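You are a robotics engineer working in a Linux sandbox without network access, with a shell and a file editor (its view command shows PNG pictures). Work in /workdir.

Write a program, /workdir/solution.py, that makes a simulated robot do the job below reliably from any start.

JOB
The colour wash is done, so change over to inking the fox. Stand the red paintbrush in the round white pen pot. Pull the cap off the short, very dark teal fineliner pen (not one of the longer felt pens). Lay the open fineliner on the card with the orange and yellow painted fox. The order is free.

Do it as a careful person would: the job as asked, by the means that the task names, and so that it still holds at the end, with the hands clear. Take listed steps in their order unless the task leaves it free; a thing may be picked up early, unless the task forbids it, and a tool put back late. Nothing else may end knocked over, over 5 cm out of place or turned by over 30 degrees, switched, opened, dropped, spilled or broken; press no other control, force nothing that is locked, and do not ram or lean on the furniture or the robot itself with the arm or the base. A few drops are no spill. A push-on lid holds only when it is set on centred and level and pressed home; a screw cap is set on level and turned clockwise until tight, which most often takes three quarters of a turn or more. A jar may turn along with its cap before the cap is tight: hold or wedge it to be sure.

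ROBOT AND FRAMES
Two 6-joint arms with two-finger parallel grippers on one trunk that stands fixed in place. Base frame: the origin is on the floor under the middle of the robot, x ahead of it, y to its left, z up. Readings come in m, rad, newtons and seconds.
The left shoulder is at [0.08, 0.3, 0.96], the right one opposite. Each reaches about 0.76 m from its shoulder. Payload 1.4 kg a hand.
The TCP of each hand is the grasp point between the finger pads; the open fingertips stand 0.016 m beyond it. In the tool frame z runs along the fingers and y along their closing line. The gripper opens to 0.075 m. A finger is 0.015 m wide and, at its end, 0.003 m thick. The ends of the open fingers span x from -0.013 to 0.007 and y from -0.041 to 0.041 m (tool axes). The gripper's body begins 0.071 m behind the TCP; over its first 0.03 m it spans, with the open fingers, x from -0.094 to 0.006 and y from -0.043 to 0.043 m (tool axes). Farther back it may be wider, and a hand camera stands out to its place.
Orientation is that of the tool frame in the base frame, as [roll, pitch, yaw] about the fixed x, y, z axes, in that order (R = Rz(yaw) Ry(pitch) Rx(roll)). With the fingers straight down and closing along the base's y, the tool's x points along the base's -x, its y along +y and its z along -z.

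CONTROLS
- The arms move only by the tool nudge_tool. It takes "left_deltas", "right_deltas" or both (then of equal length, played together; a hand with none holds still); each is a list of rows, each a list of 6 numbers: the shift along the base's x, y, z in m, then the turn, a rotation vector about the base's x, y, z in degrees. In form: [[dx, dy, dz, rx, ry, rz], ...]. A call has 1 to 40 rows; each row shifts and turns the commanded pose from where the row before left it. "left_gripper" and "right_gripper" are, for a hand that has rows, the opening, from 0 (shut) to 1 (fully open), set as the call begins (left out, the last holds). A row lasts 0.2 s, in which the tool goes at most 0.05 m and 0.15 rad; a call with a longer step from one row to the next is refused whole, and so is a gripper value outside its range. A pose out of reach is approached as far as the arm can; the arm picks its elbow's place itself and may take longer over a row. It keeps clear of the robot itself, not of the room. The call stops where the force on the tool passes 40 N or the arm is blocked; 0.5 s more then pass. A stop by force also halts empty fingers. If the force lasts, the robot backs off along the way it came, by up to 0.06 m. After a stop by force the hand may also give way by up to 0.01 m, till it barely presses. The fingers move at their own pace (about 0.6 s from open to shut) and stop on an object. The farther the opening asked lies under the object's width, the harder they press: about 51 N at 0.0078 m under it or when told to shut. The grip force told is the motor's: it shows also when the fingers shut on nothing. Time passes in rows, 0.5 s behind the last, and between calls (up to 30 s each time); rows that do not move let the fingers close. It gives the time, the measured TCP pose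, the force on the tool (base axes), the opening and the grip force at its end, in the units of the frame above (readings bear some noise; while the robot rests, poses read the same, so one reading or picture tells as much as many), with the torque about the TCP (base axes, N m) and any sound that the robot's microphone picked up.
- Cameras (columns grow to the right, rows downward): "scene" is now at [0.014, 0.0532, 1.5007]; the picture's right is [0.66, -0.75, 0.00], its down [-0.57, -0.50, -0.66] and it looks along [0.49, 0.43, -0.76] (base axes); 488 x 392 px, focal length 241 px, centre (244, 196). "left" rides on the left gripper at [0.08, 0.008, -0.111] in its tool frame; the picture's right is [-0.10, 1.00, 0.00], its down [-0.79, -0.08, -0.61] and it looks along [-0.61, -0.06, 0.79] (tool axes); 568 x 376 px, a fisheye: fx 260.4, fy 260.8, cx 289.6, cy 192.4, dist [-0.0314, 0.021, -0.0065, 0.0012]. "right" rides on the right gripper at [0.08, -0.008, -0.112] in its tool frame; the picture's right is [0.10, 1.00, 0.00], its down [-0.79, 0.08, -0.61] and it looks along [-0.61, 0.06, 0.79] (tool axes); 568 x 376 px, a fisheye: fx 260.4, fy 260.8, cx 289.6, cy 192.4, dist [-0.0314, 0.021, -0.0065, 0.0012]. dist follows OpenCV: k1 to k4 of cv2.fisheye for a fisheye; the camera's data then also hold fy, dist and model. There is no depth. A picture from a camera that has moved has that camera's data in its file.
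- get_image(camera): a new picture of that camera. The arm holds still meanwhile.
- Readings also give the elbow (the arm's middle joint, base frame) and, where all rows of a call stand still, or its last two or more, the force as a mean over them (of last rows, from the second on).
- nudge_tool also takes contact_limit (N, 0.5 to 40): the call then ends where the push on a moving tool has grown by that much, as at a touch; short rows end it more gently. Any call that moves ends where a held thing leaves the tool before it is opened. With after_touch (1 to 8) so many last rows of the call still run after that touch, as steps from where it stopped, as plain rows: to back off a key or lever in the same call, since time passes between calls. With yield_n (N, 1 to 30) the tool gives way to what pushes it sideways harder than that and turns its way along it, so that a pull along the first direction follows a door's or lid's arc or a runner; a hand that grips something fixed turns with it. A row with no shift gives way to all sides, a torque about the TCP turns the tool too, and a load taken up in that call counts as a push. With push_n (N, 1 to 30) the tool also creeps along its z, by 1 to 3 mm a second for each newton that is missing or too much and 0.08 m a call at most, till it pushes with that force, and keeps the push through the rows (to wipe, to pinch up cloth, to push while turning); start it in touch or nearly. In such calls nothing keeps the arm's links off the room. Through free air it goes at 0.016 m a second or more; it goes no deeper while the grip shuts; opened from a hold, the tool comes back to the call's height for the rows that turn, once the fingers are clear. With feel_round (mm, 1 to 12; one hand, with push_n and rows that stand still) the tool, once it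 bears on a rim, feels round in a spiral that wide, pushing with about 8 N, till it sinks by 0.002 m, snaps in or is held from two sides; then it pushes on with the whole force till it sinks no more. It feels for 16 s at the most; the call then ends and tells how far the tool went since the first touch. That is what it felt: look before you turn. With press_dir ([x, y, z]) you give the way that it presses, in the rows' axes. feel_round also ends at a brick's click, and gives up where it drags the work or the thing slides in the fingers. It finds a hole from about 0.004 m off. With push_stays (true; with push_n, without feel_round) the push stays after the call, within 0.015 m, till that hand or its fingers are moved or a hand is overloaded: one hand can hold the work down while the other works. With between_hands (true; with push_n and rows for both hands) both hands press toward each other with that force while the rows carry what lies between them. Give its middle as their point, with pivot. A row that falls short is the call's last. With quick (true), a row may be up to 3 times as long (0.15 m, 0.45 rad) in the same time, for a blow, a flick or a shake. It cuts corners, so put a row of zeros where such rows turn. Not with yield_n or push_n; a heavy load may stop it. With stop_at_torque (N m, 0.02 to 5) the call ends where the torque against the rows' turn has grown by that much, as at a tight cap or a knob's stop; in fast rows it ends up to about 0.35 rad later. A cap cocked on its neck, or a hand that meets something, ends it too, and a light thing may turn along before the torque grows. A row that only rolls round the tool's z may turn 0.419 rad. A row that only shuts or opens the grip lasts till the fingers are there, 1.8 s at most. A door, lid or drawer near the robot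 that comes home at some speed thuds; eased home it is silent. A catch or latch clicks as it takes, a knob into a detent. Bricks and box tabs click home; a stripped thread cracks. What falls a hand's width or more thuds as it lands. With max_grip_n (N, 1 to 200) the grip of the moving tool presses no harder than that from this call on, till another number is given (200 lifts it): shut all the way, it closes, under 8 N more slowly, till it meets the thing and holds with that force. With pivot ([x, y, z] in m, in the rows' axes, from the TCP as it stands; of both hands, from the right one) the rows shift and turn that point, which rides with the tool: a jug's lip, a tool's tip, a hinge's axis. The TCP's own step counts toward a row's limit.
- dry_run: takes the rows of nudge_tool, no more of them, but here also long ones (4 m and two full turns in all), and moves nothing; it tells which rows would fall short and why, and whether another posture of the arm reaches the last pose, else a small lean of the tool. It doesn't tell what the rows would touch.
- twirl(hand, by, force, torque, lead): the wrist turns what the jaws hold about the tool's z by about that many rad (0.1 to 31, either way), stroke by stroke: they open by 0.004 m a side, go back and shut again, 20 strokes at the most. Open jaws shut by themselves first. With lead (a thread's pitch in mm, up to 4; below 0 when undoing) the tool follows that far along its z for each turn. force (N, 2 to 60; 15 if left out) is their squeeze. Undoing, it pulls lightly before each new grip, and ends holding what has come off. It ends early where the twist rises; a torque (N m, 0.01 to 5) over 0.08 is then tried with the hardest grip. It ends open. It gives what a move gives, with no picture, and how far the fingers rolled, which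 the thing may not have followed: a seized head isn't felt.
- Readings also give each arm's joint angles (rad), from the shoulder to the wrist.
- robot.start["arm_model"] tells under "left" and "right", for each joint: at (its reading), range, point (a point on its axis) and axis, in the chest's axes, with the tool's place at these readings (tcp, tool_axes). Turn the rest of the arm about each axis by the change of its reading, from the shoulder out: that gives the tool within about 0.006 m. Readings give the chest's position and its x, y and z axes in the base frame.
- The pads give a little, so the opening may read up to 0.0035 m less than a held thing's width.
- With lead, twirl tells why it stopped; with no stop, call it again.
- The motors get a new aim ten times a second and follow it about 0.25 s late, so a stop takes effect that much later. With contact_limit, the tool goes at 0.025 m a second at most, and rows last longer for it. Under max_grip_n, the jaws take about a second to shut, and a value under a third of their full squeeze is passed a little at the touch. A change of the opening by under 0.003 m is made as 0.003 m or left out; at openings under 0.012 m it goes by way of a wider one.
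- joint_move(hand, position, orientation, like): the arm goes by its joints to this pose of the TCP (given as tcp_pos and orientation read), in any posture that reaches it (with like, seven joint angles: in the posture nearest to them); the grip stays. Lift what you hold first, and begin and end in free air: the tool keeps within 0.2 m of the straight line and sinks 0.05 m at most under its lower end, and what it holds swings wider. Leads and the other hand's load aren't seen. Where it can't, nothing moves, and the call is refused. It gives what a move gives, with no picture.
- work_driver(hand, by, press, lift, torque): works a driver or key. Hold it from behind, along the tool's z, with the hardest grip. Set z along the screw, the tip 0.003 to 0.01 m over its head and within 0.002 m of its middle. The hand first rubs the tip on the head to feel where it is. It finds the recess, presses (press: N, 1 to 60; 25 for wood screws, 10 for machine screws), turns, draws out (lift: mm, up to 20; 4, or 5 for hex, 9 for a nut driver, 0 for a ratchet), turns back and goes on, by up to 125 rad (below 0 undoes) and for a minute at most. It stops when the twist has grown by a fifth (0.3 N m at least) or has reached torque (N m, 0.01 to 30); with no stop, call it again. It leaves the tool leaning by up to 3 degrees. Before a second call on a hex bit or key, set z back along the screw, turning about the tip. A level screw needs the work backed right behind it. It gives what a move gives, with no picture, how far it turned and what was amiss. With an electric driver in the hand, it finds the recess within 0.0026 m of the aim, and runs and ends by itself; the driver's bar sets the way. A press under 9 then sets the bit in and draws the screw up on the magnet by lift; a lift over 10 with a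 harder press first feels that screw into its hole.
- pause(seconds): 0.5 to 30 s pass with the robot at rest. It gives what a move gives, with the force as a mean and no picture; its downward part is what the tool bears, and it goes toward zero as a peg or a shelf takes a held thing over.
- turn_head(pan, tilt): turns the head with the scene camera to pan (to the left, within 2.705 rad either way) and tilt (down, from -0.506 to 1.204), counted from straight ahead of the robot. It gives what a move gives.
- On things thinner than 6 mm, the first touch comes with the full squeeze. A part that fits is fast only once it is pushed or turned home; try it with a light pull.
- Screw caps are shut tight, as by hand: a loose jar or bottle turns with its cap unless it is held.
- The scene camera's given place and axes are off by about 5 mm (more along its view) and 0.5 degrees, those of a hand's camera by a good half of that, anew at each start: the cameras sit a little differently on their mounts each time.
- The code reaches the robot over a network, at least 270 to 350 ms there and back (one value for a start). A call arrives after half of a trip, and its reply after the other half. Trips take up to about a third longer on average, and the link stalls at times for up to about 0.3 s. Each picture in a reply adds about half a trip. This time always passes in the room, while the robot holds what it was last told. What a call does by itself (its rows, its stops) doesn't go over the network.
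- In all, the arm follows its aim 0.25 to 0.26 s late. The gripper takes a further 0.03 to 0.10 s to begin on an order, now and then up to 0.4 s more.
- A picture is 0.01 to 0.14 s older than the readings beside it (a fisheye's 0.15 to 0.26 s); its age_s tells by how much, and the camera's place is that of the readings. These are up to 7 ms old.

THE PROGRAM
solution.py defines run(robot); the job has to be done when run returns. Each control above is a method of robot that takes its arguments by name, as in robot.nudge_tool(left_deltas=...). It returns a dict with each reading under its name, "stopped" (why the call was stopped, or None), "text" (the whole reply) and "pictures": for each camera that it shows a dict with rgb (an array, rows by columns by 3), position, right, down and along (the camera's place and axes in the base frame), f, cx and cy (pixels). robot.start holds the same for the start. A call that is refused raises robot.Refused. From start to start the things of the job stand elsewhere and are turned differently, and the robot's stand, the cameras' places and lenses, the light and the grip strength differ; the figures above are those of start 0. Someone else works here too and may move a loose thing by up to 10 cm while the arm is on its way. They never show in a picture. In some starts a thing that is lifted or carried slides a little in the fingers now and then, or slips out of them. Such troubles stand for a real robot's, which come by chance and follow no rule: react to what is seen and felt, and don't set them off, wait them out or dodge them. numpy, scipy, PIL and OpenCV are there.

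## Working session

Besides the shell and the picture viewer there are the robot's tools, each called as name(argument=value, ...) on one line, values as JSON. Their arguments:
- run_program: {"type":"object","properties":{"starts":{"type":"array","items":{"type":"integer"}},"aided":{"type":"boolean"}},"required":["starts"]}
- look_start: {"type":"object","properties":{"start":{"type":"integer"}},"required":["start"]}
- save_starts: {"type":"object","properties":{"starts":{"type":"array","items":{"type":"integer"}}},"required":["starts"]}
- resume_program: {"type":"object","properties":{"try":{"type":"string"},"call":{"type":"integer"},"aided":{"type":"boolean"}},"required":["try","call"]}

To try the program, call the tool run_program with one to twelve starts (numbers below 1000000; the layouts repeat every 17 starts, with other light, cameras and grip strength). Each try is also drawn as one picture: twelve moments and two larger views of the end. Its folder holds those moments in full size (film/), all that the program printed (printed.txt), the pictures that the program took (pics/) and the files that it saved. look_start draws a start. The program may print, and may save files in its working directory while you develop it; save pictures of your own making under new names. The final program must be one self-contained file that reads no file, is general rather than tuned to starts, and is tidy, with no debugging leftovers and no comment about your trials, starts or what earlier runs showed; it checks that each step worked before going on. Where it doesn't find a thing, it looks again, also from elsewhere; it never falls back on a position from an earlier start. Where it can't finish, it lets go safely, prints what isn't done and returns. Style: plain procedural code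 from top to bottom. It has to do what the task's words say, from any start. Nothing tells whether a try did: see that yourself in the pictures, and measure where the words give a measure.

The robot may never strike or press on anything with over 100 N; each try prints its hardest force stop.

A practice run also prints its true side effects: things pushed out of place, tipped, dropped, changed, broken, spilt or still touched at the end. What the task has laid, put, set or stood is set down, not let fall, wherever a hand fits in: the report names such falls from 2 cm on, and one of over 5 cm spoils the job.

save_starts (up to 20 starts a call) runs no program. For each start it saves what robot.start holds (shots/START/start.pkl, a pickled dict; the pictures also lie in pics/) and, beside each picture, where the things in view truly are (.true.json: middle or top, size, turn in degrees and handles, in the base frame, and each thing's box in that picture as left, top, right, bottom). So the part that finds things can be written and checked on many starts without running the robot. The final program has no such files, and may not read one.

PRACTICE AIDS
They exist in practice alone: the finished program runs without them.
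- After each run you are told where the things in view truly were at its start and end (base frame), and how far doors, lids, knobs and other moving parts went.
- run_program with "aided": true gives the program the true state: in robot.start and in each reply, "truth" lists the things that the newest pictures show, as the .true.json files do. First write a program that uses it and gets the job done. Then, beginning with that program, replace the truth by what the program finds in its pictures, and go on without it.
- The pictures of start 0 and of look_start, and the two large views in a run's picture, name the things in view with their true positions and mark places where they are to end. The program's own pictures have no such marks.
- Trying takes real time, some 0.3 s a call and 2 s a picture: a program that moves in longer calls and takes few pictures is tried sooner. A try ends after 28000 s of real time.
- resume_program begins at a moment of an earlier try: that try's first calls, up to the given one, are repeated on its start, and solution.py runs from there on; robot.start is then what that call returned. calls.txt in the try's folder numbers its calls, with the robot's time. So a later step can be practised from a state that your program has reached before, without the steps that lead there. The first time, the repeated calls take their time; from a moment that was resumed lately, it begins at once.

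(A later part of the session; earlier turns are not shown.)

```bash
cd /workdir; cat dev/src/a_geom.py dev/src/b_vision.py
```

```text
"""Uncap the fineliner, lay it on the fox card and stand the red paintbrush in the pen pot.

Poses are 4 x 4 matrices, or stacks of them. The scene camera's top view of the desk is the
common frame: each hand picture is matched to it, which tells where that hand truly is.
A rod (pen, cap, brush) has its origin at its lead end (cap, nib, end of the handle), with x
pointing out of that end and, as it lies, z down.
"""
from functools import cache

import cv2
import numpy as np
from scipy.optimize import least_squares
from scipy.spatial.transform import Rotation

# The desk and the things on it, in m. A rod's profile: distances from its lead end, radii there.
DESK = 0.76
POT_RADIUS, POT_HEIGHT, POT_FLOOR = 0.04, 0.098, 0.005
CARD_HALF = np.array([0.074, 0.0525])
PROFILE = {
    "pen": ([0, 0.023, 0.024, 0.09, 0.1165], [0.005, 0.005, 0.0045, 0.0043, 0.0033]),
    "open pen": ([0, 0.005, 0.013, 0.014, 0.08, 0.107], [0.001, 0.0025, 0.0025, 0.0045, 0.0043, 0.0033]),
    "cap": ([0, 0.023], [0.0055, 0.0055]),
    "brush": ([0, 0.06, 0.1, 0.12, 0.135], [0.0022, 0.004, 0.0045, 0.0043, 0.0032]),
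}
LENGTH = {"pen": 0.1165, "open pen": 0.107, "cap": 0.023, "brush": 0.184}
GRIP_AT = {"pen": 0.07, "open pen": 0.055, "cap": 0.011, "brush": 0.123}
ROD_RADIUS = 0.0047
NIB_THICKNESS, BARREL_THICKNESS, CAP_THICKNESS = 0.0062, 0.0087, 0.0105
TRAVEL_HEIGHT = DESK + POT_HEIGHT + 0.03

# The likeness from which a thing counts as seen: at a new place, and at the place where it was.
SEEN = {"pen": 0.5, "open pen": 0.5, "cap": 0.6, "brush": 0.68, "pot": 0.6, "card": 0.6}
SEEN_AGAIN = {"pen": 0.15, "open pen": 0.15, "cap": 0.3, "brush": 0.4, "pot": 0.5, "card": 0.5}

# The robot. Joints: shoulder yaw and pitch, elbow, wrist pitch, yaw and roll.
SIDE = {"left": 1, "right": -1}
OTHER = {"left": "right", "right": "left"}
SHOULDER = {"left": np.array([0.06, 0.3, 0.96]), "right": np.array([0.06, -0.3, 0.96])}
JOINT_LOW = np.array([-2.0, -1.2, 0.5, -1.536, -1.3, -2.059])
JOINT_HIGH = np.array([2.0, 2.059, 2.9, 1.536, 1.3, 2.059])
STIFFNESS = np.array([80, 80, 80, 10, 10, 10])
WRIST = np.array([-0.044, 0, -0.1663])
PARKED = np.array([1.0, -0.4, 2.0, 1.2, 0, 0])
FULL_OPENING, PICK_OPENING, RELEASE_OPENING, EMPTY_OPENING = 0.075, 0.036, 0.018, 0.003
PINCH = 0.011
TOUCH_FORCE, PULL_STEP, HARDEST_PULL = 6, 4, 36
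MOUNT = {"left": ([0.08, 0.0078, -0.1118], [-0.4964, -0.5477, 1.6019]),
         "right": ([0.08, -0.0078, -0.1118], [-0.5337, -0.4844, 1.4158])}
FINGER_OUTLINE = np.array([[-45.8, 2, -30], [-6, -0.2, 15], [5.4, 0, 15.2], [5.4, 2.7, 15.2],
                           [5.8, 7.3, -12.1], [5.9, 23.9, -52], [6, 24, -70], [-80, 0, -65]]) / 1000

# The top view of the desk.
CELL = 0.002
MAP = np.stack(np.meshgrid(np.arange(0.1, 0.96, CELL), np.arange(-0.66, 0.8, CELL), [DESK],
                           indexing="ij"), -1)[:, :, 0]


# ---------------------------------------------------------------- geometry

def turn(axis, angle):
    i, j = {"x": (1, 2), "y": (2, 0), "z": (0, 1)}[axis]
    pose = np.tile(np.eye(4), np.shape(angle) + (1, 1))
    pose[..., i, i] = pose[..., j, j] = np.cos(angle)
    pose[..., j, i], pose[..., i, j] = np.sin(angle), -np.sin(angle)
    return pose


def shift(x=0, y=0, z=0):
    offset = np.stack(np.broadcast_arrays(x, y, z), -1)
    pose = np.tile(np.eye(4), offset.shape[:-1] + (1, 1))
    pose[..., :3, 3] = offset
    return pose


def make_pose(position, rotation_vector):
    pose = shift(*position)
    pose[:3, :3] = Rotation.from_rotvec(rotation_vector).as_matrix()
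    return pose


def place(pose):
    return pose[..., :3, 3]


def transform(pose, points):
    return points @ np.swapaxes(pose[..., :3, :3], -1, -2) + place(pose)[..., None, :]


def norm(vectors):
    return np.linalg.norm(vectors, axis=-1)


def turn_between(start, end):
    return Rotation.from_matrix(end[..., :3, :3] @ np.swapaxes(start[..., :3, :3], -1, -2)).as_rotvec()


def straight(start, end, count):
    way, spin = place(end) - place(start), turn_between(start, end)
    return np.array([make_pose(place(start) + way * s, spin * s) @ shift(*-place(start)) @ start
                     for s in np.linspace(0, 1, count + 1)])


def combinations(*values):
    return [grid.ravel() for grid in np.meshgrid(*values, indexing="ij")]


def lying(name, x, y, heading):
    """The pose of a thing on the desk with its middle at x, y."""
    if name not in LENGTH:
        return shift(x, y, DESK) @ turn("z", heading)
    return shift(x, y, DESK + ROD_RADIUS) @ turn("z", heading) @ turn("x", np.pi) @ shift(LENGTH[name] / 2)


def lying_under(name, pose):
    return lying(name, *middle(name, pose)[:2], heading_of(pose))


def middle(name, pose):
    return place(pose @ shift(-LENGTH.get(name, 0) / 2))


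def along_rod(name, count):
    return np.linspace([0, 0, 0], [-LENGTH[name], 0, 0], count)


def heading_of(pose):
    return np.arctan2(pose[..., 1, 0], pose[..., 0, 0])


def end_for_end(name, pose):
    return pose @ shift(-LENGTH[name]) @ turn("z", np.pi)


def maximise(score, start, spans, steps=7, rounds=5):
    """Coarse-to-fine grid search; score takes one array per parameter."""
    best, spans = np.array(start, float), np.array(spans, float)
    for _ in range(rounds):
        trials = combinations(*[b + np.linspace(-s, s, steps if s else 1) for b, s in zip(best, spans)])
        scores = score(*trials)
        best = np.array([values[scores.argmax()] for values in trials])
        spans *= max(3 / steps, 0.3)
    return best, scores.max()


# ---------------------------------------------------------------- the arms

def links(hand, joints):
    """The frames of shoulder, elbow, wrist and tool."""
    q = np.moveaxis(joints, -1, 0)
    shoulder = shift(*SHOULDER[hand]) @ turn("z", q[0]) @ shift(0.02) @ turn("y", q[1])
    elbow = shoulder @ shift(z=0.264) @ turn("y", q[2] - np.pi / 2)
    wrist = elbow @ shift(0.245, 0, 0.06) @ turn("y", q[3])
    tip = wrist @ shift(0.074) @ turn("z", q[4]) @ turn("x", q[5]) @ turn("y", np.pi / 2) @ shift(*-WRIST)
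    return shoulder, elbow, wrist, tip


def joints_for(hand, pose):
    """The inverse of links. For a pose beyond reach the elbow comes out straight."""
    x, y, z = np.moveaxis(place(pose @ shift(*WRIST)) - SHOULDER[hand], -1, 0)
    yaw = np.arctan2(y, x)
    rest = turn("z", -yaw) @ pose @ turn("y", -np.pi / 2)
    pitch = np.arctan2(-rest[..., 2, 0], rest[..., 0, 0])
    out, up = np.hypot(x, y) - 0.02 - 0.074 * np.cos(pitch), z + 0.074 * np.sin(pitch)
    upper, fore = 0.264, np.hypot(0.245, 0.06)
    bend = np.arccos(np.clip((out ** 2 + up ** 2 - upper ** 2 - fore ** 2) / (2 * upper * fore), -1, 1))
    shoulder = np.arctan2(out, up) - np.arctan2(fore * np.sin(bend), upper + fore * np.cos(bend))
    elbow = bend + np.arctan2(0.06, 0.245)
    return np.stack([yaw, shoulder, elbow, pitch - shoulder - elbow + np.pi / 2,
                     np.arcsin(np.clip(rest[..., 1, 0], -1, 1)), np.arctan2(-rest[..., 1, 2], rest[..., 1, 1])], -1)


def read_pose(job, hand):
    position, angles = job["reading"][hand + "_tcp_pos"], job["reading"][hand + "_orientation"]
    return make_pose(position, Rotation.from_euler("xyz", angles).as_rotvec())


def tool_at(job, hand, joints):
    """Where the tool truly is at these joint readings, by what the hand's pictures have told so far."""
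    return job["offset"][hand] @ links(hand, joints + job["bias"][hand])[3] @ job["twist"][hand]


def tool(job, hand):
    return tool_at(job, hand, joints_for(hand, read_pose(job, hand)))


def solve(job, hand, pose):
    """The joint readings for true tool poses, and their distance from the limits (below 0: out of reach)."""
    joints = joints_for(hand, np.linalg.inv(job["offset"][hand]) @ pose @ job["twist"][hand].T) - job["bias"][hand]
    return joints, np.minimum(joints - JOINT_LOW, JOINT_HIGH - joints).min(-1)


def calibrate(job, hand, true):
    """Fits the joints' offsets to all poses at which the tool was seen, and the rest to this newest one."""
    job["sightings"][hand].append((joints_for(hand, read_pose(job, hand)), true))
    joints, seen = map(np.array, zip(*job["sightings"][hand]))

    def misses(errors):
        model = shift(*errors[6:]) @ links(hand, joints + errors[:6])[3]
        return np.r_[place(model - seen).ravel() / 0.003, turn_between(model, seen).ravel() / 0.015,
                     errors / np.repeat([0.02, 0.05, 0.01], 3)]

    job["bias"][hand] = least_squares(misses, np.zeros(9)).x[:6]
    newest = links(hand, joints[-1] + job["bias"][hand])[3]
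    job["offset"][hand] = shift(*place(true - newest))
    job["twist"][hand] = np.linalg.inv(job["offset"][hand] @ newest) @ true


def pulling(job, hand, poses, forces):
    """Where to aim the soft arm so that, held fast at these poses, it pulls with these forces and does not twist."""
    joints = solve(job, hand, poses)[0]
    moved = tool_at(job, hand, joints[..., None, :] + 1e-4 * np.eye(7, 6)) @ shift(z=PINCH)
    levers = place(moved[..., :6, :, :] - moved[..., 6:, :, :]) / 1e-4
    return tool_at(job, hand, joints + (levers * forces[..., None, :]).sum(-1) / STIFFNESS)


def opening(job, hand):
    return job["reading"][hand + "_grip_width"]


def balls(job, hand, pose, width=None):
    """Centres and radii of balls that cover hand and arm at these tool poses."""
    half = (opening(job, hand) if width is None else width) / 2
    finger = [(2, 0, 11, 5), (0, 2, -6, 6), (-13, 2, -6, 6), (-2, 6, -28, 9), (-20, 6, -28, 9), (-38, 6, -28, 9),
              (-5, 12, -55, 13), (-30, 12, -55, 13), (-55, 12, -55, 13), (-80, 12, -60, 13)]
    parts = [(x, side * (y + 1000 * half), z, r) for x, y, z, r in finger for side in (-1, 1)]
    parts += [(x, y, -80, 15) for x in (-6, -31, -57, -82) for y in (-31, 0, 31)]
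    parts += [(-44, 0, z, 33) for z in (-110, -140, -170, -200)]
    parts += [(x, 0, -119, 13) for x in (0, 20, 40, 60)] + [(86, 7 * SIDE[hand], -119, 19)]
    parts = np.array(parts) / 1000
    joints = solve(job, hand, pose)[0] + job["bias"][hand]
    shoulder, elbow, wrist, _ = [job["offset"][hand] @ frame for frame in links(hand, joints)]
    centres = [transform(pose, parts[:, :3]),
               transform(wrist, np.array([[0.07, 0, 0.065], [0.03, 0, 0.065], [0, 0, 0]])),
               transform(elbow, np.array([[x, 0, 0.06] for x in (0.2, 0.16, 0.12, 0.07)] + [[0, 0, 0.01]])),
               transform(shoulder, np.array([[0, 0, z] for z in (0.2, 0.15, 0.1, 0.05, -0.01)]))]
    radii = [0.042, 0.042, 0.048, 0.04, 0.04, 0.04, 0.052, 0.062, 0.052, 0.042, 0.042, 0.045, 0.058]
    return np.concatenate(centres, -2), np.r_[parts[:, 3], radii]


# ---------------------------------------------------------------- pictures

def pixels(view, local):
    """Columns and rows of points given in the camera's own frame."""
    x, y, z = np.moveaxis(local.astype(np.float32), -1, 0)
    if view.get("model") == "fisheye":
        radius = np.hypot(x, y) + 1e-9
        angle = np.minimum(np.arctan2(radius, z), 1.7)
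        scale = angle * np.polyval(np.float32([*view["dist"][::-1], 1]), angle ** 2) / radius
    else:
        scale = 1 / np.maximum(z, 1e-3)
    return np.stack([view["cx"] + view["f"] * scale * x, view["cy"] + view.get("fy", view["f"]) * scale * y], -1)


def project(view, points):
    return pixels(view, (points - place(view["pose"])) @ view["pose"][:3, :3])


def sample(image, spots):
    flat = np.clip(spots, -9, 9999).astype(np.float32).reshape(-1, spots.shape[-2], 2)
    return cv2.remap(image, flat, None, cv2.INTER_LINEAR).reshape(spots.shape[:-1] + image.shape[2:])


def blur(image, sigma):
    return cv2.GaussianBlur(image.astype(np.float32), (0, 0), sigma)


def finger_outline(side, width):
    return (FINGER_OUTLINE + [0, width / 2, 0]) * [1, side, 1]


def fit_mount(hand, pictures, width):
    """The camera's pose on the tool, from where the edges of the dark fingers lie in its pictures."""
    nominal = make_pose(*MOUNT[hand])
    points, ahead = [], []
    for side in (-1, 1):
        corners = transform(np.linalg.inv(nominal), finger_outline(side, width))
        for i, first, last, count in ((0, 0, 0.9, 12), (2, 0.35, 0.65, 4), (3, 0.1, 0.85, 10), (4, 0.15, 0.9, 12)):
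            for s in np.linspace(first, last, count):
                points.append(corners[i] + (corners[i + 1] - corners[i]) * s)
                ahead.append(corners[i] + (corners[i + 1] - corners[i]) * (s + 0.05 * side))
    points = np.array(points)
    along = pixels(pictures[0], np.array(ahead)) - pixels(pictures[0], points)
    outward = 1.5 * along[:, ::-1] * [1, -1] / norm(along)[:, None]
    grey = blur(np.mean([picture["rgb"].mean(2) for picture in pictures], 0), 0.8)

    def contrast(*offset):
        spots = pixels(pictures[0], points - np.stack(offset, -1)[:, None])
        outside, inside = sample(grey, spots + outward), sample(grey, spots - outward)
        return ((outside - inside) / (outside + inside + 60)).mean(1)

    return nominal @ shift(*maximise(contrast, [0, 0, 0], [0.01, 0.01, 0.016], steps=21, rounds=3)[0])


def unhidden(job, view):
    """1 where the picture is not taken up by the robot or the edge of the lens."""
    free = np.pad(np.ones(np.subtract(view["rgb"].shape[:2], 4), np.uint8), 2)
    for hand in SIDE:
        if hand == view["camera"]:
            body = np.stack(combinations([-0.094, 0.007], np.linspace(-0.047, 0.047, 7), [-0.062, -0.09, -0.13]), -1)
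            for part in (finger_outline(-1, opening(job, hand)), finger_outline(1, opening(job, hand)), body):
                outline = pixels(view, transform(np.linalg.inv(job["mount"][hand]), part))
                cv2.fillConvexPoly(free, cv2.convexHull(np.rint(outline).astype(np.int32)), 0)
            rows, columns = np.indices(free.shape)
            free[np.hypot(columns - view["cx"], rows - view["cy"]) > 1.07 * view["f"]] = 0
            continue
        centres, radii = balls(job, hand, tool(job, hand))
        shell = np.stack(combinations(*[[-1, -0.4, 0.4, 1]] * 3), -1)
        for centre, radius in zip(centres, radii):
            if (centre - place(view["pose"])) @ view["pose"][:3, 2] > radius:
                outline = project(view, centre + radius * shell / norm(shell)[:, None])
                cv2.fillConvexPoly(free, cv2.convexHull(np.clip(outline, -3000, 3000).astype(np.int32)), 0)
    return free.astype(np.float32)


def add_layers(job, view):
    """Adds maps of how teal, red, orange, colourful and bright each pixel is against the grey desk."""
    free = view["free"] = unhidden(job, view)
    rgb = blur(view["rgb"], 0.5)
    spots = project(view, MAP[::8, ::8])
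    shown = sample(blur(rgb, 2), spots)[sample(free, spots) > 0.99]
    greys = shown[(shown[:, 0] < 1.25 * shown[:, 2]) & (shown.mean(1) > 25)]
    r, g, b = np.moveaxis(rgb / (np.median(greys, 0) if len(greys) > 50 else np.median(rgb) + 1), -1, 0)
    low, high = np.minimum(np.minimum(r, g), b), np.maximum(np.maximum(r, g), b)
    view["teal"] = free * np.clip((np.minimum(g, b) - r) / (g + 0.15) / 0.28, -0.1, 1)
    view["red"] = free * np.clip((r - g - np.abs(g - b)) / (r + 0.3) / 0.6, 0, 1)
    view["orange"] = free * np.clip((r - b) / (r + 0.3) / 0.3 - 0.4, 0, 1) * (r > 1.2)
    view["colour"] = free * np.clip((high - low) / (high + 0.3) / 0.3 - 0.6, 0, 1)
    view["bright"] = free * np.clip(np.log(high + 0.01) / 0.6, -0.3, 1.3)


def top_view(view):
    """The fine grain of the desk as this picture shows it from above, and where that is usable."""
    spots = project(view, MAP)
    footprint = norm(MAP - place(view["pose"])) ** 2 / (place(view["pose"])[2] - DESK) / view["f"]
    usable = (sample(view["free"], spots) > 0.99) & (footprint < (0.012 if view["camera"] == "scene" else 0.006))
    grey = np.log(sample(blur(view["rgb"].mean(2), 0.5), spots) + 10) * usable
    fine, coarse = [blur(grey, sigma) / (blur(usable, sigma) + 1e-4) for sigma in (1, 4)]
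    return (fine - coarse) * usable, usable


def match_patches(job, view, half, reach):
    """Pairs of desk points: where this picture puts a patch of grain, and where the top view has it."""
    grain, usable = top_view(view)
    whole = cv2.blur((usable & job["mapped"]).astype(np.float32), (2 * half, 2 * half)) > 0.85
    pairs = []
    for i, j in zip(*combinations(*[range(half, size - half, half) for size in grain.shape])):
        if not whole[i, j]:
            continue
        top, left = max(i - half - reach, 0), max(j - half - reach, 0)
        fit = cv2.matchTemplate(job["grain"][top:i + half + reach, left:j + half + reach],
                                grain[i - half:i + half, j - half:j + half], cv2.TM_CCOEFF_NORMED)
        a, b = np.unravel_index(fit.argmax(), fit.shape)
        if fit[a, b] > 0.45 and 0 < a < fit.shape[0] - 1 and 0 < b < fit.shape[1] - 1:
            da, db = [0.5 * (p - n) / (p + n - 2 * c - 1e-9) for p, c, n in (fit[a - 1:a + 2, b], fit[a, b - 1:b + 2])]
            moved = np.array([top + a + da + half - i, left + b + db + half - j, 0])
            pairs.append((MAP[i, j], MAP[i, j] + CELL * moved))
    return np.reshape(pairs, (-1, 2, 3))


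def register(job, view, guess):
    """The camera's true pose from the desk's grain, or None if too little of it matches near this guess."""
    trial = dict(view, pose=guess)
    for half, reach in ((16, 18), (13, 5), (12, 3)):
        pairs = match_patches(job, trial, half, reach)
        if len(pairs) < 12:
            return None
        eye = place(trial["pose"])

        def misses(change):
            rays, origin = Rotation.from_rotvec(change[3:]).apply(pairs[:, 0] - eye), eye + change[:3]
            hits = origin + rays * (DESK - origin[2]) / rays[:, 2:]
            return np.r_[(hits - pairs[:, 1])[:, :2].ravel() / CELL, 10 * change[:3], 2 * change[3:]]

        change = least_squares(misses, np.zeros(6), loss="soft_l1").x
        change = least_squares(misses, change, loss="cauchy", f_scale=0.4).x
        trial["pose"] = make_pose(eye + change[:3], change[3:]) @ shift(*-eye) @ trial["pose"]
    agreeing = norm(misses(change)[:-6].reshape(-1, 2)) < 0.7
    plausible = norm(place(trial["pose"] - guess)) < 0.05 and norm(turn_between(guess, trial["pose"])) < 0.2
    return trial["pose"] if plausible and agreeing.sum() >= 20 and agreeing.mean() > 0.5 else None


def make_view(job, camera, picture):
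    view = dict(picture, camera=camera, sure=camera == "scene")
    if camera in SIDE:
        view["pose"] = tool(job, camera) @ job["mount"][camera]
    else:
        axes = np.column_stack([picture["right"], picture["down"], picture["along"]])
        view["pose"] = make_pose(picture["position"], Rotation.from_matrix(axes).as_rotvec())
    add_layers(job, view)
    return view


def locate_hand(job, view):
    """Corrects the pose of a hand's picture, and with it where that hand is thought to be."""
    for tilt in np.r_[[[0, 0, 0]], 0.08 * np.eye(3), -0.08 * np.eye(3)]:
        pose = register(job, view, view["pose"] @ make_pose([0, 0, 0], tilt))
        if pose is not None:
            view.update(pose=pose, sure=True)
            calibrate(job, view["camera"], pose @ np.linalg.inv(job["mount"][view["camera"]]))
            return


def look(job, camera):
    view = make_view(job, camera, job["robot"].get_image(camera=camera)["pictures"][camera])
    if camera in SIDE:
        locate_hand(job, view)
    return view


def map_desk(job, view):
    """Keeps the top view, and how far each spot of bare desk lies from an edge or a thing."""
    job["grain"], job["mapped"] = top_view(view)
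    spots = project(view, MAP)
    r, _, b = np.moveaxis(sample(blur(view["rgb"], 2), spots) + 1, -1, 0)
    rough = blur(np.abs(job["grain"]), 5)
    grainy = job["mapped"] & (rough > 0.35 * np.percentile(rough[job["mapped"]], 75))
    warmth = np.log(r / b)
    bare = grainy & (warmth < np.percentile(warmth[grainy], 25) + 0.2) & (sample(view["colour"], spots) < 0.5)
    job["room"] = cv2.distanceTransform(np.pad(blur(bare, 1.5) > 0.5, 1).astype(np.uint8), cv2.DIST_L2, 5)[1:-1, 1:-1] * CELL


def room_at(job, points):
    cells = (np.atleast_2d(points)[..., 1::-1] - MAP[0, 0, 1::-1]) / CELL
    return sample(job["room"], cells)


# ---------------------------------------------------------------- finding things

@cache
def template(name, most):
    """What a thing looks like: a layer, a weight, and points at which that layer is higher than at their partners.

    Of a rod, at most so much counts from its lead end on.
    """
    def points(x, y, z=0):
        return np.stack(np.broadcast_arrays(x, y, z), -1).reshape(-1, 3).astype(np.float32)

    def ring(radius, z):
        angle = np.linspace(0, 2 * np.pi, 24, endpoint=False)[:, None]
        return points(np.cos(angle) * radius, np.sin(angle) * radius, z)

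    def frame(*margins):
        s = np.linspace(-0.9, 0.9, 6)[:, None]
        return np.concatenate([np.r_[points(s, sides), points(sides, s)] * points(*(CARD_HALF + m)) for m in margins])

    sides = np.array([-1, 1])
    if name == "pot":
        rim = POT_HEIGHT - 0.002
        return [("bright", 1.2, ring([0.0385, 0.0385], rim), ring([0.032, 0.045], rim)),
                ("bright", 0.5, ring([0.018, 0.034], POT_FLOOR), ring([0.048, 0.054], POT_FLOOR)),
                ("colour", -1, ring(0.025, POT_FLOOR), None)]
    if name == "card":
        return [("bright", 1, frame(-0.003, -0.01), frame(0.003, 0.01))]
    if name == "fox":
        return [("orange", 7, points(*combinations(np.linspace(-0.045, 0.045, 19), np.linspace(-0.03, 0.03, 13))), None)]
    if name == "dark line":
        s = np.linspace(0.02, 0.1, 15)[:, None]
        return [("bright", 1, points(-s, 0.01 * sides), points(-s, 0 * sides))]
    layer, length = "red" if name == "brush" else "teal", min(PROFILE[name][0][-1], most)
    s, tips = np.linspace(0.002, length - 0.002, 20)[:, None], np.array([0.0015, 0.004, 0.009])
    radius = np.interp(s, *PROFILE[name])
    terms = [(layer, 0.5, points(-s, (radius - 0.001) * sides), points(-s, (radius + 0.0012) * sides)),
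             (layer, 0.5, points(-s, 0.001 * sides), points(-s, 0.012 * sides)),
             (layer, 0.15, points(-tips, 0), points(tips, 0)),
             (layer, -0.15, points(np.array([0.015, 0.025]), 0), None)]
    if length < most:
        terms += [(layer, 0.15, points(tips - length, 0), points(-tips - length, 0)),
                  (layer, -0.15, points(np.array([-0.015, -0.025]) - length, 0), None),
                  ("colour", -0.8, points(-s[::2], np.array([-0.03, -0.018, 0.018, 0.03])), None)]
    if name == "cap":
        terms += [(layer, -2, points(np.array([-0.027, -0.019, 0.019, 0.027]) - length / 2, 0), None)]
    return terms


def facing(view, name, poses):
    """Rod poses rolled to face the camera, and stretched by what the end faces add to the outline."""
    sight = np.einsum("...i,...ij->...j", place(poses) - place(view["pose"]), poses[..., :3, :3])
    bulge = PROFILE[name][1][0] * np.abs(sight[..., 0]) / np.maximum(norm(sight[..., 1:]), 0.02)
    rolled = poses @ turn("x", np.arctan2(-sight[..., 1], sight[..., 2])) @ shift(bulge)
    rolled[..., :3, 0] *= 1 + 2 * bulge[..., None] / LENGTH[name]
    return rolled


def likeness(views, name, poses, most=np.inf):
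    """How well the pictures agree with the thing being at each of these poses; about 1 at best."""
    total = 0
    for view in views:
        local = np.float32(np.linalg.inv(view["pose"]) @ (facing(view, name, poses) if name in PROFILE else poses))
        for layer, weight, points, partners in template(name, most):
            spots = pixels(view, transform(local, points))
            values, shown = sample(view[layer], spots), sample(view["free"], spots)
            if partners is not None:
                spots = pixels(view, transform(local, partners))
                values, shown = values - sample(view[layer], spots), shown * sample(view["free"], spots)
            total = total + weight * (values * shown).mean(-1) / np.maximum(shown.mean(-1), 0.5)
    return total / len(views)


def refine_lying(view, name, pose):
    """Score and best pose near this one. A rod is not slid along itself while its lead end is out of sight."""
    frame = shift(*middle(name, pose)[:2]) @ turn("z", heading_of(pose))

    def score(along, across, spin):
        poses = frame @ lying(name, along, across, spin)
        hidden = 1 - sample(view["free"], project(view, place(poses))) if name in LENGTH else 0
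        return likeness([view], name, poses) - 12 * hidden * np.abs(along)

    spans = {"pot": [0.008, 0.008, 0], "card": [0.024, 0.024, 0.2]}.get(name, [0.024, 0.005, 0.09])
    best, value = maximise(score, [0, 0, 0], spans)
    pose = frame @ lying(name, *best)
    return value * (min(likeness([view], "fox", pose), 1) if name == "card" else 1), pose


def candidates(view, name, near=None, within=0.16):
    """Places on the desk that look like the thing in this picture, as (score, pose), best first."""
    spots = project(view, MAP + [0, 0, 0.004])
    if name == "pot":
        angle = np.linspace(0, 2 * np.pi, 120)
        kernel = np.zeros((51, 51), np.float32)
        for radius, weight in ((0.0385, 1), (0.032, -0.5), (0.045, -0.5)):
            np.add.at(kernel, tuple(np.rint(25 + radius / CELL * f(angle)).astype(int) for f in (np.cos, np.sin)), weight)
        hint = cv2.filter2D(sample(view["bright"], project(view, MAP + [0, 0, POT_HEIGHT])), -1, kernel)
    elif name == "card":
        hint = blur(sample(view["orange"], spots), 10) * blur(sample(view["bright"] - view["colour"], spots), 15)
    else:
        layer = sample(view["red" if name == "brush" else "teal"], spots)
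        hint = (blur(layer, 2) - blur(layer, 6)) * (1 - blur(sample(view["colour"], spots), 12))
    if near is not None:
        hint[norm(MAP[..., :2] - near[:2]) > within] = 0
    peaks = (hint == cv2.dilate(hint, np.ones((7, 7)))) & (hint > 0)
    seeds = MAP[peaks][np.argsort(-hint[peaks])[:60 if name in LENGTH and near is None else 12]]
    headings = [0] if name == "pot" else np.radians(np.arange(0, 180, 6))
    if name in LENGTH:
        slides = np.linspace(-0.36, 0.36, 4) * PROFILE[name][0][-1], [0]
    else:
        slides = [np.linspace(-0.03, 0.03, 7)] * 2
    heading, along, across = combinations(headings, *slides)
    dx, dy, _ = place(turn("z", heading) @ shift(along, across)).T
    rough = []
    for x, y, _ in seeds:
        poses = lying(name, x + dx, y + dy, heading)
        scores = likeness([view], name, poses)
        rough.append((scores.max(), poses[scores.argmax()]))
    found = []
    for _, pose in sorted(rough, key=lambda item: -item[0])[:10]:
        found.append(refine_lying(view, name, pose))
        if name in LENGTH:
            found.append(refine_lying(view, name, found[-1][1] @ shift(-PROFILE[name][0][-1]) @ turn("z", np.pi)))
    distinct = []
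    for score, pose in sorted(found, key=lambda item: -item[0]):
        if all(norm(middle(name, pose) - middle(name, kept)) > 0.06 for _, kept in distinct):
            distinct.append((score, pose))
    return distinct


def end_thickness(view, pen):
    """How thick the pen looks just behind its lead end: the cap is thickest, the nib thinnest."""
    grid = np.stack(combinations(-np.linspace(0.004, 0.011, 10), np.linspace(-0.01, 0.01, 101), [0]), -1)
    across = sample(view["teal"], project(view, transform(facing(view, "pen", pen), grid))).reshape(10, -1).mean(0)
    return 0.0002 * np.sum(across > across.min() + max(0.4 * np.ptp(across), 0.2))
```

```bash
cd /workdir; cat dev/src/c_motion.py dev/src/d_find.py
```

```text
# ---------------------------------------------------------------- room to move

def body(job, hand, poses, width=None, load=None):
    """The balls of an arm together with those of its load, which is a name and a pose in the tool."""
    centres, radii = balls(job, hand, poses, width)
    if load is None:
        return centres, radii
    rod = transform(poses @ load[1], along_rod(load[0], 9))
    return np.concatenate([rod, centres], -2), np.r_[[ROD_RADIUS] * 9, radii]


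def gap_between(first, second):
    distances = norm(first[0][..., :, None, :] - second[0][..., None, :, :])
    return (distances - first[1][:, None] - second[1]).min((-1, -2))


def gap_to_other_arm(job, hand, centres, radii):
    other = OTHER[hand]
    gaps = np.full(centres.shape[:-2], np.inf)
    for centre, radius in zip(*body(job, other, tool(job, other), load=job["held"][other])):
        gaps = np.minimum(gaps, (norm(centres - centre) - radii).min(-1) - radius)
    return gaps


def gap_to_own_arm(centres, radii):
    """The least distance of hand and load from their own upper arm."""
    return gap_between((centres[..., :-13, :], radii[:-13]), (centres[..., -5:, :], radii[-5:]))


def gap_to_room(job, centres, radii):
    """The least distance to the desk, the pot and the robot's stand. Fingertips and load may touch the desk."""
    centres, radii = centres[..., :-2, :], radii[:-2]
    gaps = [centres[..., 2] - DESK + 0.04 * (radii < 0.01),
            norm(np.maximum(np.abs(centres - [0, 0, 0.45]) - [0.165, 0.42, 0.445], 0)),
            norm(centres[..., :2] - [-0.04, 0]) - 0.04]
    if "pot" in job["things"]:
        radius, height = (0.085, LENGTH["brush"]) if job["potted"] else (POT_RADIUS, POT_HEIGHT)
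        aside = norm(centres[..., :2] - place(job["things"]["pot"])[:2]) - radius
        gaps.append(np.hypot(np.maximum(aside, 0), np.maximum(centres[..., 2] - DESK - height, 0)))
    return (np.min(gaps, 0) - radii).min(-1)


def lowest(centres, radii):
    return (centres[..., :-2, 2] - radii[:-2]).min(-1)


def raised(job, hand, poses, load=None):
    """The poses straight above these at which hand and load would pass over the pot."""
    return shift(z=np.maximum(TRAVEL_HEIGHT - lowest(*body(job, hand, poses, load=load)), 0)) @ poses


def resting(poses, width):
    """These poses, lifted just so far that no fingertip is under the desk."""
    tips = np.stack(combinations([-0.001, 0.007], [-width / 2 - 0.002, width / 2 + 0.002], [0.016]), -1)
    return shift(z=np.maximum(DESK - transform(poses, tips)[..., 2].min(-1), 0)) @ poses


def tightness(margin, wanted):
    """A cost that is 0 from the wanted margin on, and infinite where none is left."""
    return np.where(margin > 0, np.maximum(wanted / np.maximum(margin, 1e-9) - 1, 0), np.inf)


def strain(job, hand, poses):
    joints, margin = solve(job, hand, poses)
    return 0.5 * tightness(margin, 0.3) + 0.2 * joints[..., 4] ** 2 + 0.05 * joints[..., 5] ** 2


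def cheapest(job, hand, poses, dislike, width, load=None, room=0.025):
    """Cost and index of the pose that is best reached from above; the cost is infinite if none is."""
    costs = dislike + strain(job, hand, poses)
    best = np.argsort(costs)[:400]
    arm = body(job, hand, poses[best], width, load)
    gaps = np.min([gap_to_room(job, *arm), gap_to_own_arm(*arm), gap_to_other_arm(job, hand, *arm) / 2], 0)
    costs = costs[best] + tightness(gaps, room) + strain(job, hand, raised(job, hand, poses[best], load))
    return costs.min(), best[costs.argmin()]


# ---------------------------------------------------------------- moving

def unload(job, hand):
    """Notes that the load is out of the hand, and most likely lies under it."""
    name, grip = job["held"][hand]
    job["held"][hand], job["things"][name] = None, lying_under(name, tool(job, hand) @ grip)


def nudge(job, paths, width=None, still=0, may_stop=False):
    """Runs hands along equally long paths of poses. Fails if a load leaves the fingers or the way is blocked."""
    rows = {hand: np.c_[np.diff(place(path), axis=0), np.degrees(turn_between(path[:-1], path[1:]))].tolist()
            + [[0] * 6] * still for hand, path in paths.items()}
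    grips = {hand + "_gripper": width / FULL_OPENING for hand in paths if width is not None}
    for first in range(0, max(map(len, rows.values())), 40):
        deltas = {hand + "_deltas": rows[hand][first:first + 40] for hand in rows}
        job["reading"] = job["robot"].nudge_tool(**deltas, **grips)
        for hand, load in job["held"].items():
            if load and opening(job, hand) < EMPTY_OPENING:
                unload(job, hand)
                raise RuntimeError(f"the {load[0]} has left the fingers")
        if job["reading"]["stopped"] and not may_stop:
            raise RuntimeError(f"the arm was stopped: {job['reading']['stopped']}")


def set_grip(job, hand, width):
    nudge(job, {hand: np.array([np.eye(4)] * 2)}, width, still=3)


def glide(job, hand, goal, step=0.02, **options):
    start = tool(job, hand)
    count = max(norm(place(goal - start)) / step, norm(turn_between(start, goal)) / 0.08)
    nudge(job, {hand: straight(start, goal, int(count) + 1)}, **options)


def settle(job, hand, goal, tolerance=0.003, step=0.02):
    """Glides to the goal and makes up for what friction and sag leave over, but does not force its way."""
    allowance = norm(place(goal - tool(job, hand))) + 0.035
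    for _ in range(6):
        now = tool(job, hand)
        miss = norm(place(goal - now))
        if allowance < 0 or (miss < tolerance and norm(turn_between(now, goal)) < 0.06):
            break
        allowance -= miss
        glide(job, hand, goal, step, still=1)


def touch_down(job, hand, goal, deeper=0):
    """Glides down to the goal and feels on down, until something bears the tool or it is that much deeper."""
    glide(job, hand, goal, step=0.004, still=1)
    for _ in range(4):
        above = place(tool(job, hand) - goal)[2] + deeper
        if above < 0.0005 or job["reading"][hand + "_contact_force"][2] > TOUCH_FORCE:
            break
        glide(job, hand, shift(z=-min(above + 0.002, 0.005)) @ tool(job, hand), step=0.004, still=1)


def rise(job, hand):
    """Lifts a low hand straight up, tilting it as far as its reach demands."""
    now, load = tool(job, hand), job["held"][hand]
    if lowest(*body(job, hand, now, load=load)) > TRAVEL_HEIGHT - 0.015:
        return
    outward = shift(*place(now)) @ turn("z", solve(job, hand, now)[0][0])
    tilts = np.radians(np.arange(-40, 41, 5))
    poses = raised(job, hand, outward @ turn("y", tilts) @ np.linalg.inv(outward) @ now, load)
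    costs = np.abs(tilts) + 10 * np.maximum(0.03 - solve(job, hand, poses)[1], 0)
    settle(job, hand, shift(z=0.005) @ poses[costs.argmin()], 0.018, step=0.015)


def travel(job, hand, goal, width=None):
    """Swings the arm by its joints to a pose above the pot's height, on the bow that has most room."""
    rise(job, hand)
    load, (first, last) = job["held"][hand], solve(job, hand, np.array([tool(job, hand), goal]))[0]
    if np.abs(last - first).max() < 0.06 and width is None:
        return

    def path(bows, count):
        s = np.linspace(0, 1, count + 1)[:, None]
        joints = first + (last - first) * s + 4 * s * (1 - s) * bows[..., None, :]
        return np.clip(joints, np.minimum(JOINT_LOW, first), np.maximum(JOINT_HIGH, first))

    bows = np.stack(combinations([-0.4, 0, 0.4], [-0.5, -0.25, -0.1, 0, 0.2], [-0.3, 0, 0.3], [-0.3, 0, 0.3], [0], [0]), -1)
    trials = tool_at(job, hand, path(bows, 16))
    arm = body(job, hand, trials, width, load)
    gaps = np.min([gap_to_room(job, *arm), gap_to_own_arm(*arm) + 0.025, gap_to_other_arm(job, hand, *arm)], 0)
    lengths = norm(np.diff(place(trials), axis=1))
    costs = 20 * np.maximum(0.045 - gaps, 0) + 10 * np.maximum(TRAVEL_HEIGHT - 0.005 - lowest(*arm), 0)
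    if load:
        costs += np.maximum(0.05 - room_at(job, place(trials)), 0)
    best = (costs.sum(1) + lengths.sum(1) + 0.2 * norm(bows)).argmin()
    if gaps[best].min() < min(gaps[best, 0], 0):
        raise RuntimeError("there is no free way for the arm")
    turns = norm(turn_between(trials[best, :-1], trials[best, 1:]))
    count = 16 * max(lengths[best].max() / 0.03, turns.max() / 0.12)
    nudge(job, {hand: links(hand, path(bows[best], int(count) + 1))[3]}, width, still=1)


def park(job, hand):
    """Folds an empty arm up at the robot's side, out of the way and out of the scene camera's view."""
    if job["held"][hand] is None:
        travel(job, hand, tool_at(job, hand, PARKED * [SIDE[hand], 1, 1, 1, 1, 1]))


# ---------------------------------------------------------------- looking for things

def spot(job, views, name, near=None):
    """Notes where a thing lies if these pictures show it near that point, or else at or near its last place."""
    found = []
    if near is None:
        near = middle(name, job["things"][name])
        stayed = [refine_lying(view, name, job["things"][name]) for view in views]
        found = [(1.25 * score, pose) for score, pose in stayed if score > SEEN_AGAIN[name]]
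    if not found or name not in LENGTH:
        found += [item for view in views for item in candidates(view, name, near) if item[0] > SEEN[name]]
    if found:
        job["things"][name] = max(found, key=lambda item: item[0])[1]
    return bool(found)


def plan_look(job, hand, point):
    """Cost and pose for pointing the fingers, and so the camera, at a point from a little way off.

    The hand stays high and in front of the robot, away from what stands round the desk's edge,
    and leaves the other arm room to come down.
    """
    shoulder = SHOULDER[hand]
    bearing = np.arctan2(point[1] - shoulder[1], point[0] - shoulder[0])
    swing, tilt, distance = combinations(np.radians([-40, -20, 0, 20, 40]), np.radians(np.arange(-10, 81, 10)),
                                         np.arange(0.15, 0.4, 0.03))
    poses = shift(*point) @ turn("z", bearing + swing) @ turn("y", np.pi - tilt) @ shift(z=-distance)
    centres, radii = body(job, hand, poses)
    ahead, aside, _ = ((place(np.array([poses, poses @ shift(*WRIST)])) - shoulder) * [1, SIDE[hand], 1]).T
    allowed = ((aside < 0.42 * ahead) & (np.hypot(ahead, aside) < 0.55)).all(1) & (lowest(centres, radii) > TRAVEL_HEIGHT)
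    headroom = np.min([gap_to_other_arm(job, hand, centres + [0, 0, up], radii) for up in (0.07, 0.14)], 0)
    dislike = 12 * distance + np.abs(tilt) + np.abs(swing) + 3 * tightness(headroom, 0.08)
    cost, best = cheapest(job, hand, poses, np.where(allowed, dislike, np.inf), PICK_OPENING)
    return cost, poses[best]


def look_at(job, point, hands=SIDE):
    """A close picture of a point, taken by the empty hand that is best placed for it; in a list, or none."""
    plans = [(*plan_look(job, hand, point), hand) for hand in hands if job["held"][hand] is None]
    cost, pose, hand = min(plans, key=lambda plan: plan[0], default=(np.inf, None, None))
    if cost == np.inf:
        return []
    park(job, OTHER[hand])
    travel(job, hand, pose, PICK_OPENING)
    return [look(job, hand)]


def park_both(job):
    for hand in SIDE:
        park(job, hand)


def find(job, name):
    """Looks closely where the scene camera suggests the thing or it last was, then all over the desk.

    Gives the picture that shows it.
    """
    park_both(job)
    scene = look(job, "scene")
    guesses = [(score, middle(name, pose)) for score, pose in candidates(scene, name)[:3] if score > 0.1]
    if guesses and name not in LENGTH and spot(job, [scene], name, guesses[0][1]):
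        return scene
    if name in job["things"]:
        guesses.append((0.3, middle(name, job["things"][name])))
    likely = [point for _, point in sorted(guesses, key=lambda guess: -guess[0])]
    everywhere = MAP[80:340:80, 50::90].reshape(-1, 3)
    everywhere = sorted(everywhere[room_at(job, everywhere) > 0], key=lambda point: abs(point[1] - 0.1))
    for point in likely + everywhere:
        views = look_at(job, point)
        for score, pose in candidates(views[0], name, point)[:1] if views else []:
            if score > SEEN[name] / 2 and norm(middle(name, pose) - point) > 0.05:
                point = middle(name, pose)
                views = look_at(job, point)
        if spot(job, views, name, point):
            return views[0]
    raise LookupError(f"the {name} is nowhere to be seen")


def find_pen(job):
    """Finds the fineliner, tells its ends apart and gives its name: "pen" or "open pen"."""
    if not job["uncapped"]:
        view = find(job, "pen")
        poses = job["things"]["pen"], end_for_end("pen", job["things"]["pen"])
        thickness = [end_thickness(view, pose) for pose in poses]
        job["things"]["pen"] = job["things"]["open pen"] = poses[np.argmax(thickness)]
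        job["uncapped"] = "cap" in job["things"] and max(thickness) < CAP_THICKNESS and min(thickness) < NIB_THICKNESS
        if not job["uncapped"]:
            return "pen"
    find(job, "open pen")
    return "open pen"


def check_unmoved(job, views, name, by):
    """Looks at a thing again on the way to it, and fails if it is gone or has moved by more than that."""
    before = job["things"][name]
    if not spot(job, views, name):
        raise RuntimeError(f"the {name} is no longer where it was seen")
    if norm(place(job["things"][name] - before)) > by:
        raise RuntimeError(f"the {name} lies elsewhere now")


def measure_load(job, hand, views):
    """Notes how a held rod has slid or turned between the fingers, and gives the pose at which it is seen.

    Cameras other than the hand's own may see it a little off where the hand is thought to be.
    """
    name, grip = job["held"][hand]
    play = 0.012 * any(view["camera"] != hand for view in views)
    jutting = GRIP_AT[name] - 0.015 if grip[0, 0] > 0 else np.inf

    def slid(along, angle, aside=0, depth=0):
        return shift(0, aside, PINCH + depth) @ turn("y", angle) @ shift(z=-PINCH) @ grip @ shift(along)

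    def score(along, angle, aside, depth):
        own, other = tool(job, hand) @ slid(along, angle), tool(job, hand) @ slid(along, angle, aside, depth)
        fit = sum(likeness([view], name, own if view["camera"] == hand else other, jutting) for view in views)
        return fit - 5 * np.abs(along) - 0.5 * np.abs(angle) - 600 * (aside ** 2 + depth ** 2)

    best, _ = maximise(score, [0, 0, 0, 0], [0, 0.5, play, play], steps=15, rounds=1)
    best, _ = maximise(score, best, [0.03, 0.4, 0, 0], steps=31, rounds=1)
    best, value = maximise(score, best, [0.006, 0.08, play / 3, play / 3], steps=7, rounds=3)
    best = best if value > 0.1 else np.zeros(4)
    if all(view["sure"] or view["camera"] == hand for view in views):
        job["held"][hand] = name, slid(*best[:2])
    return tool(job, hand) @ slid(*best)
```

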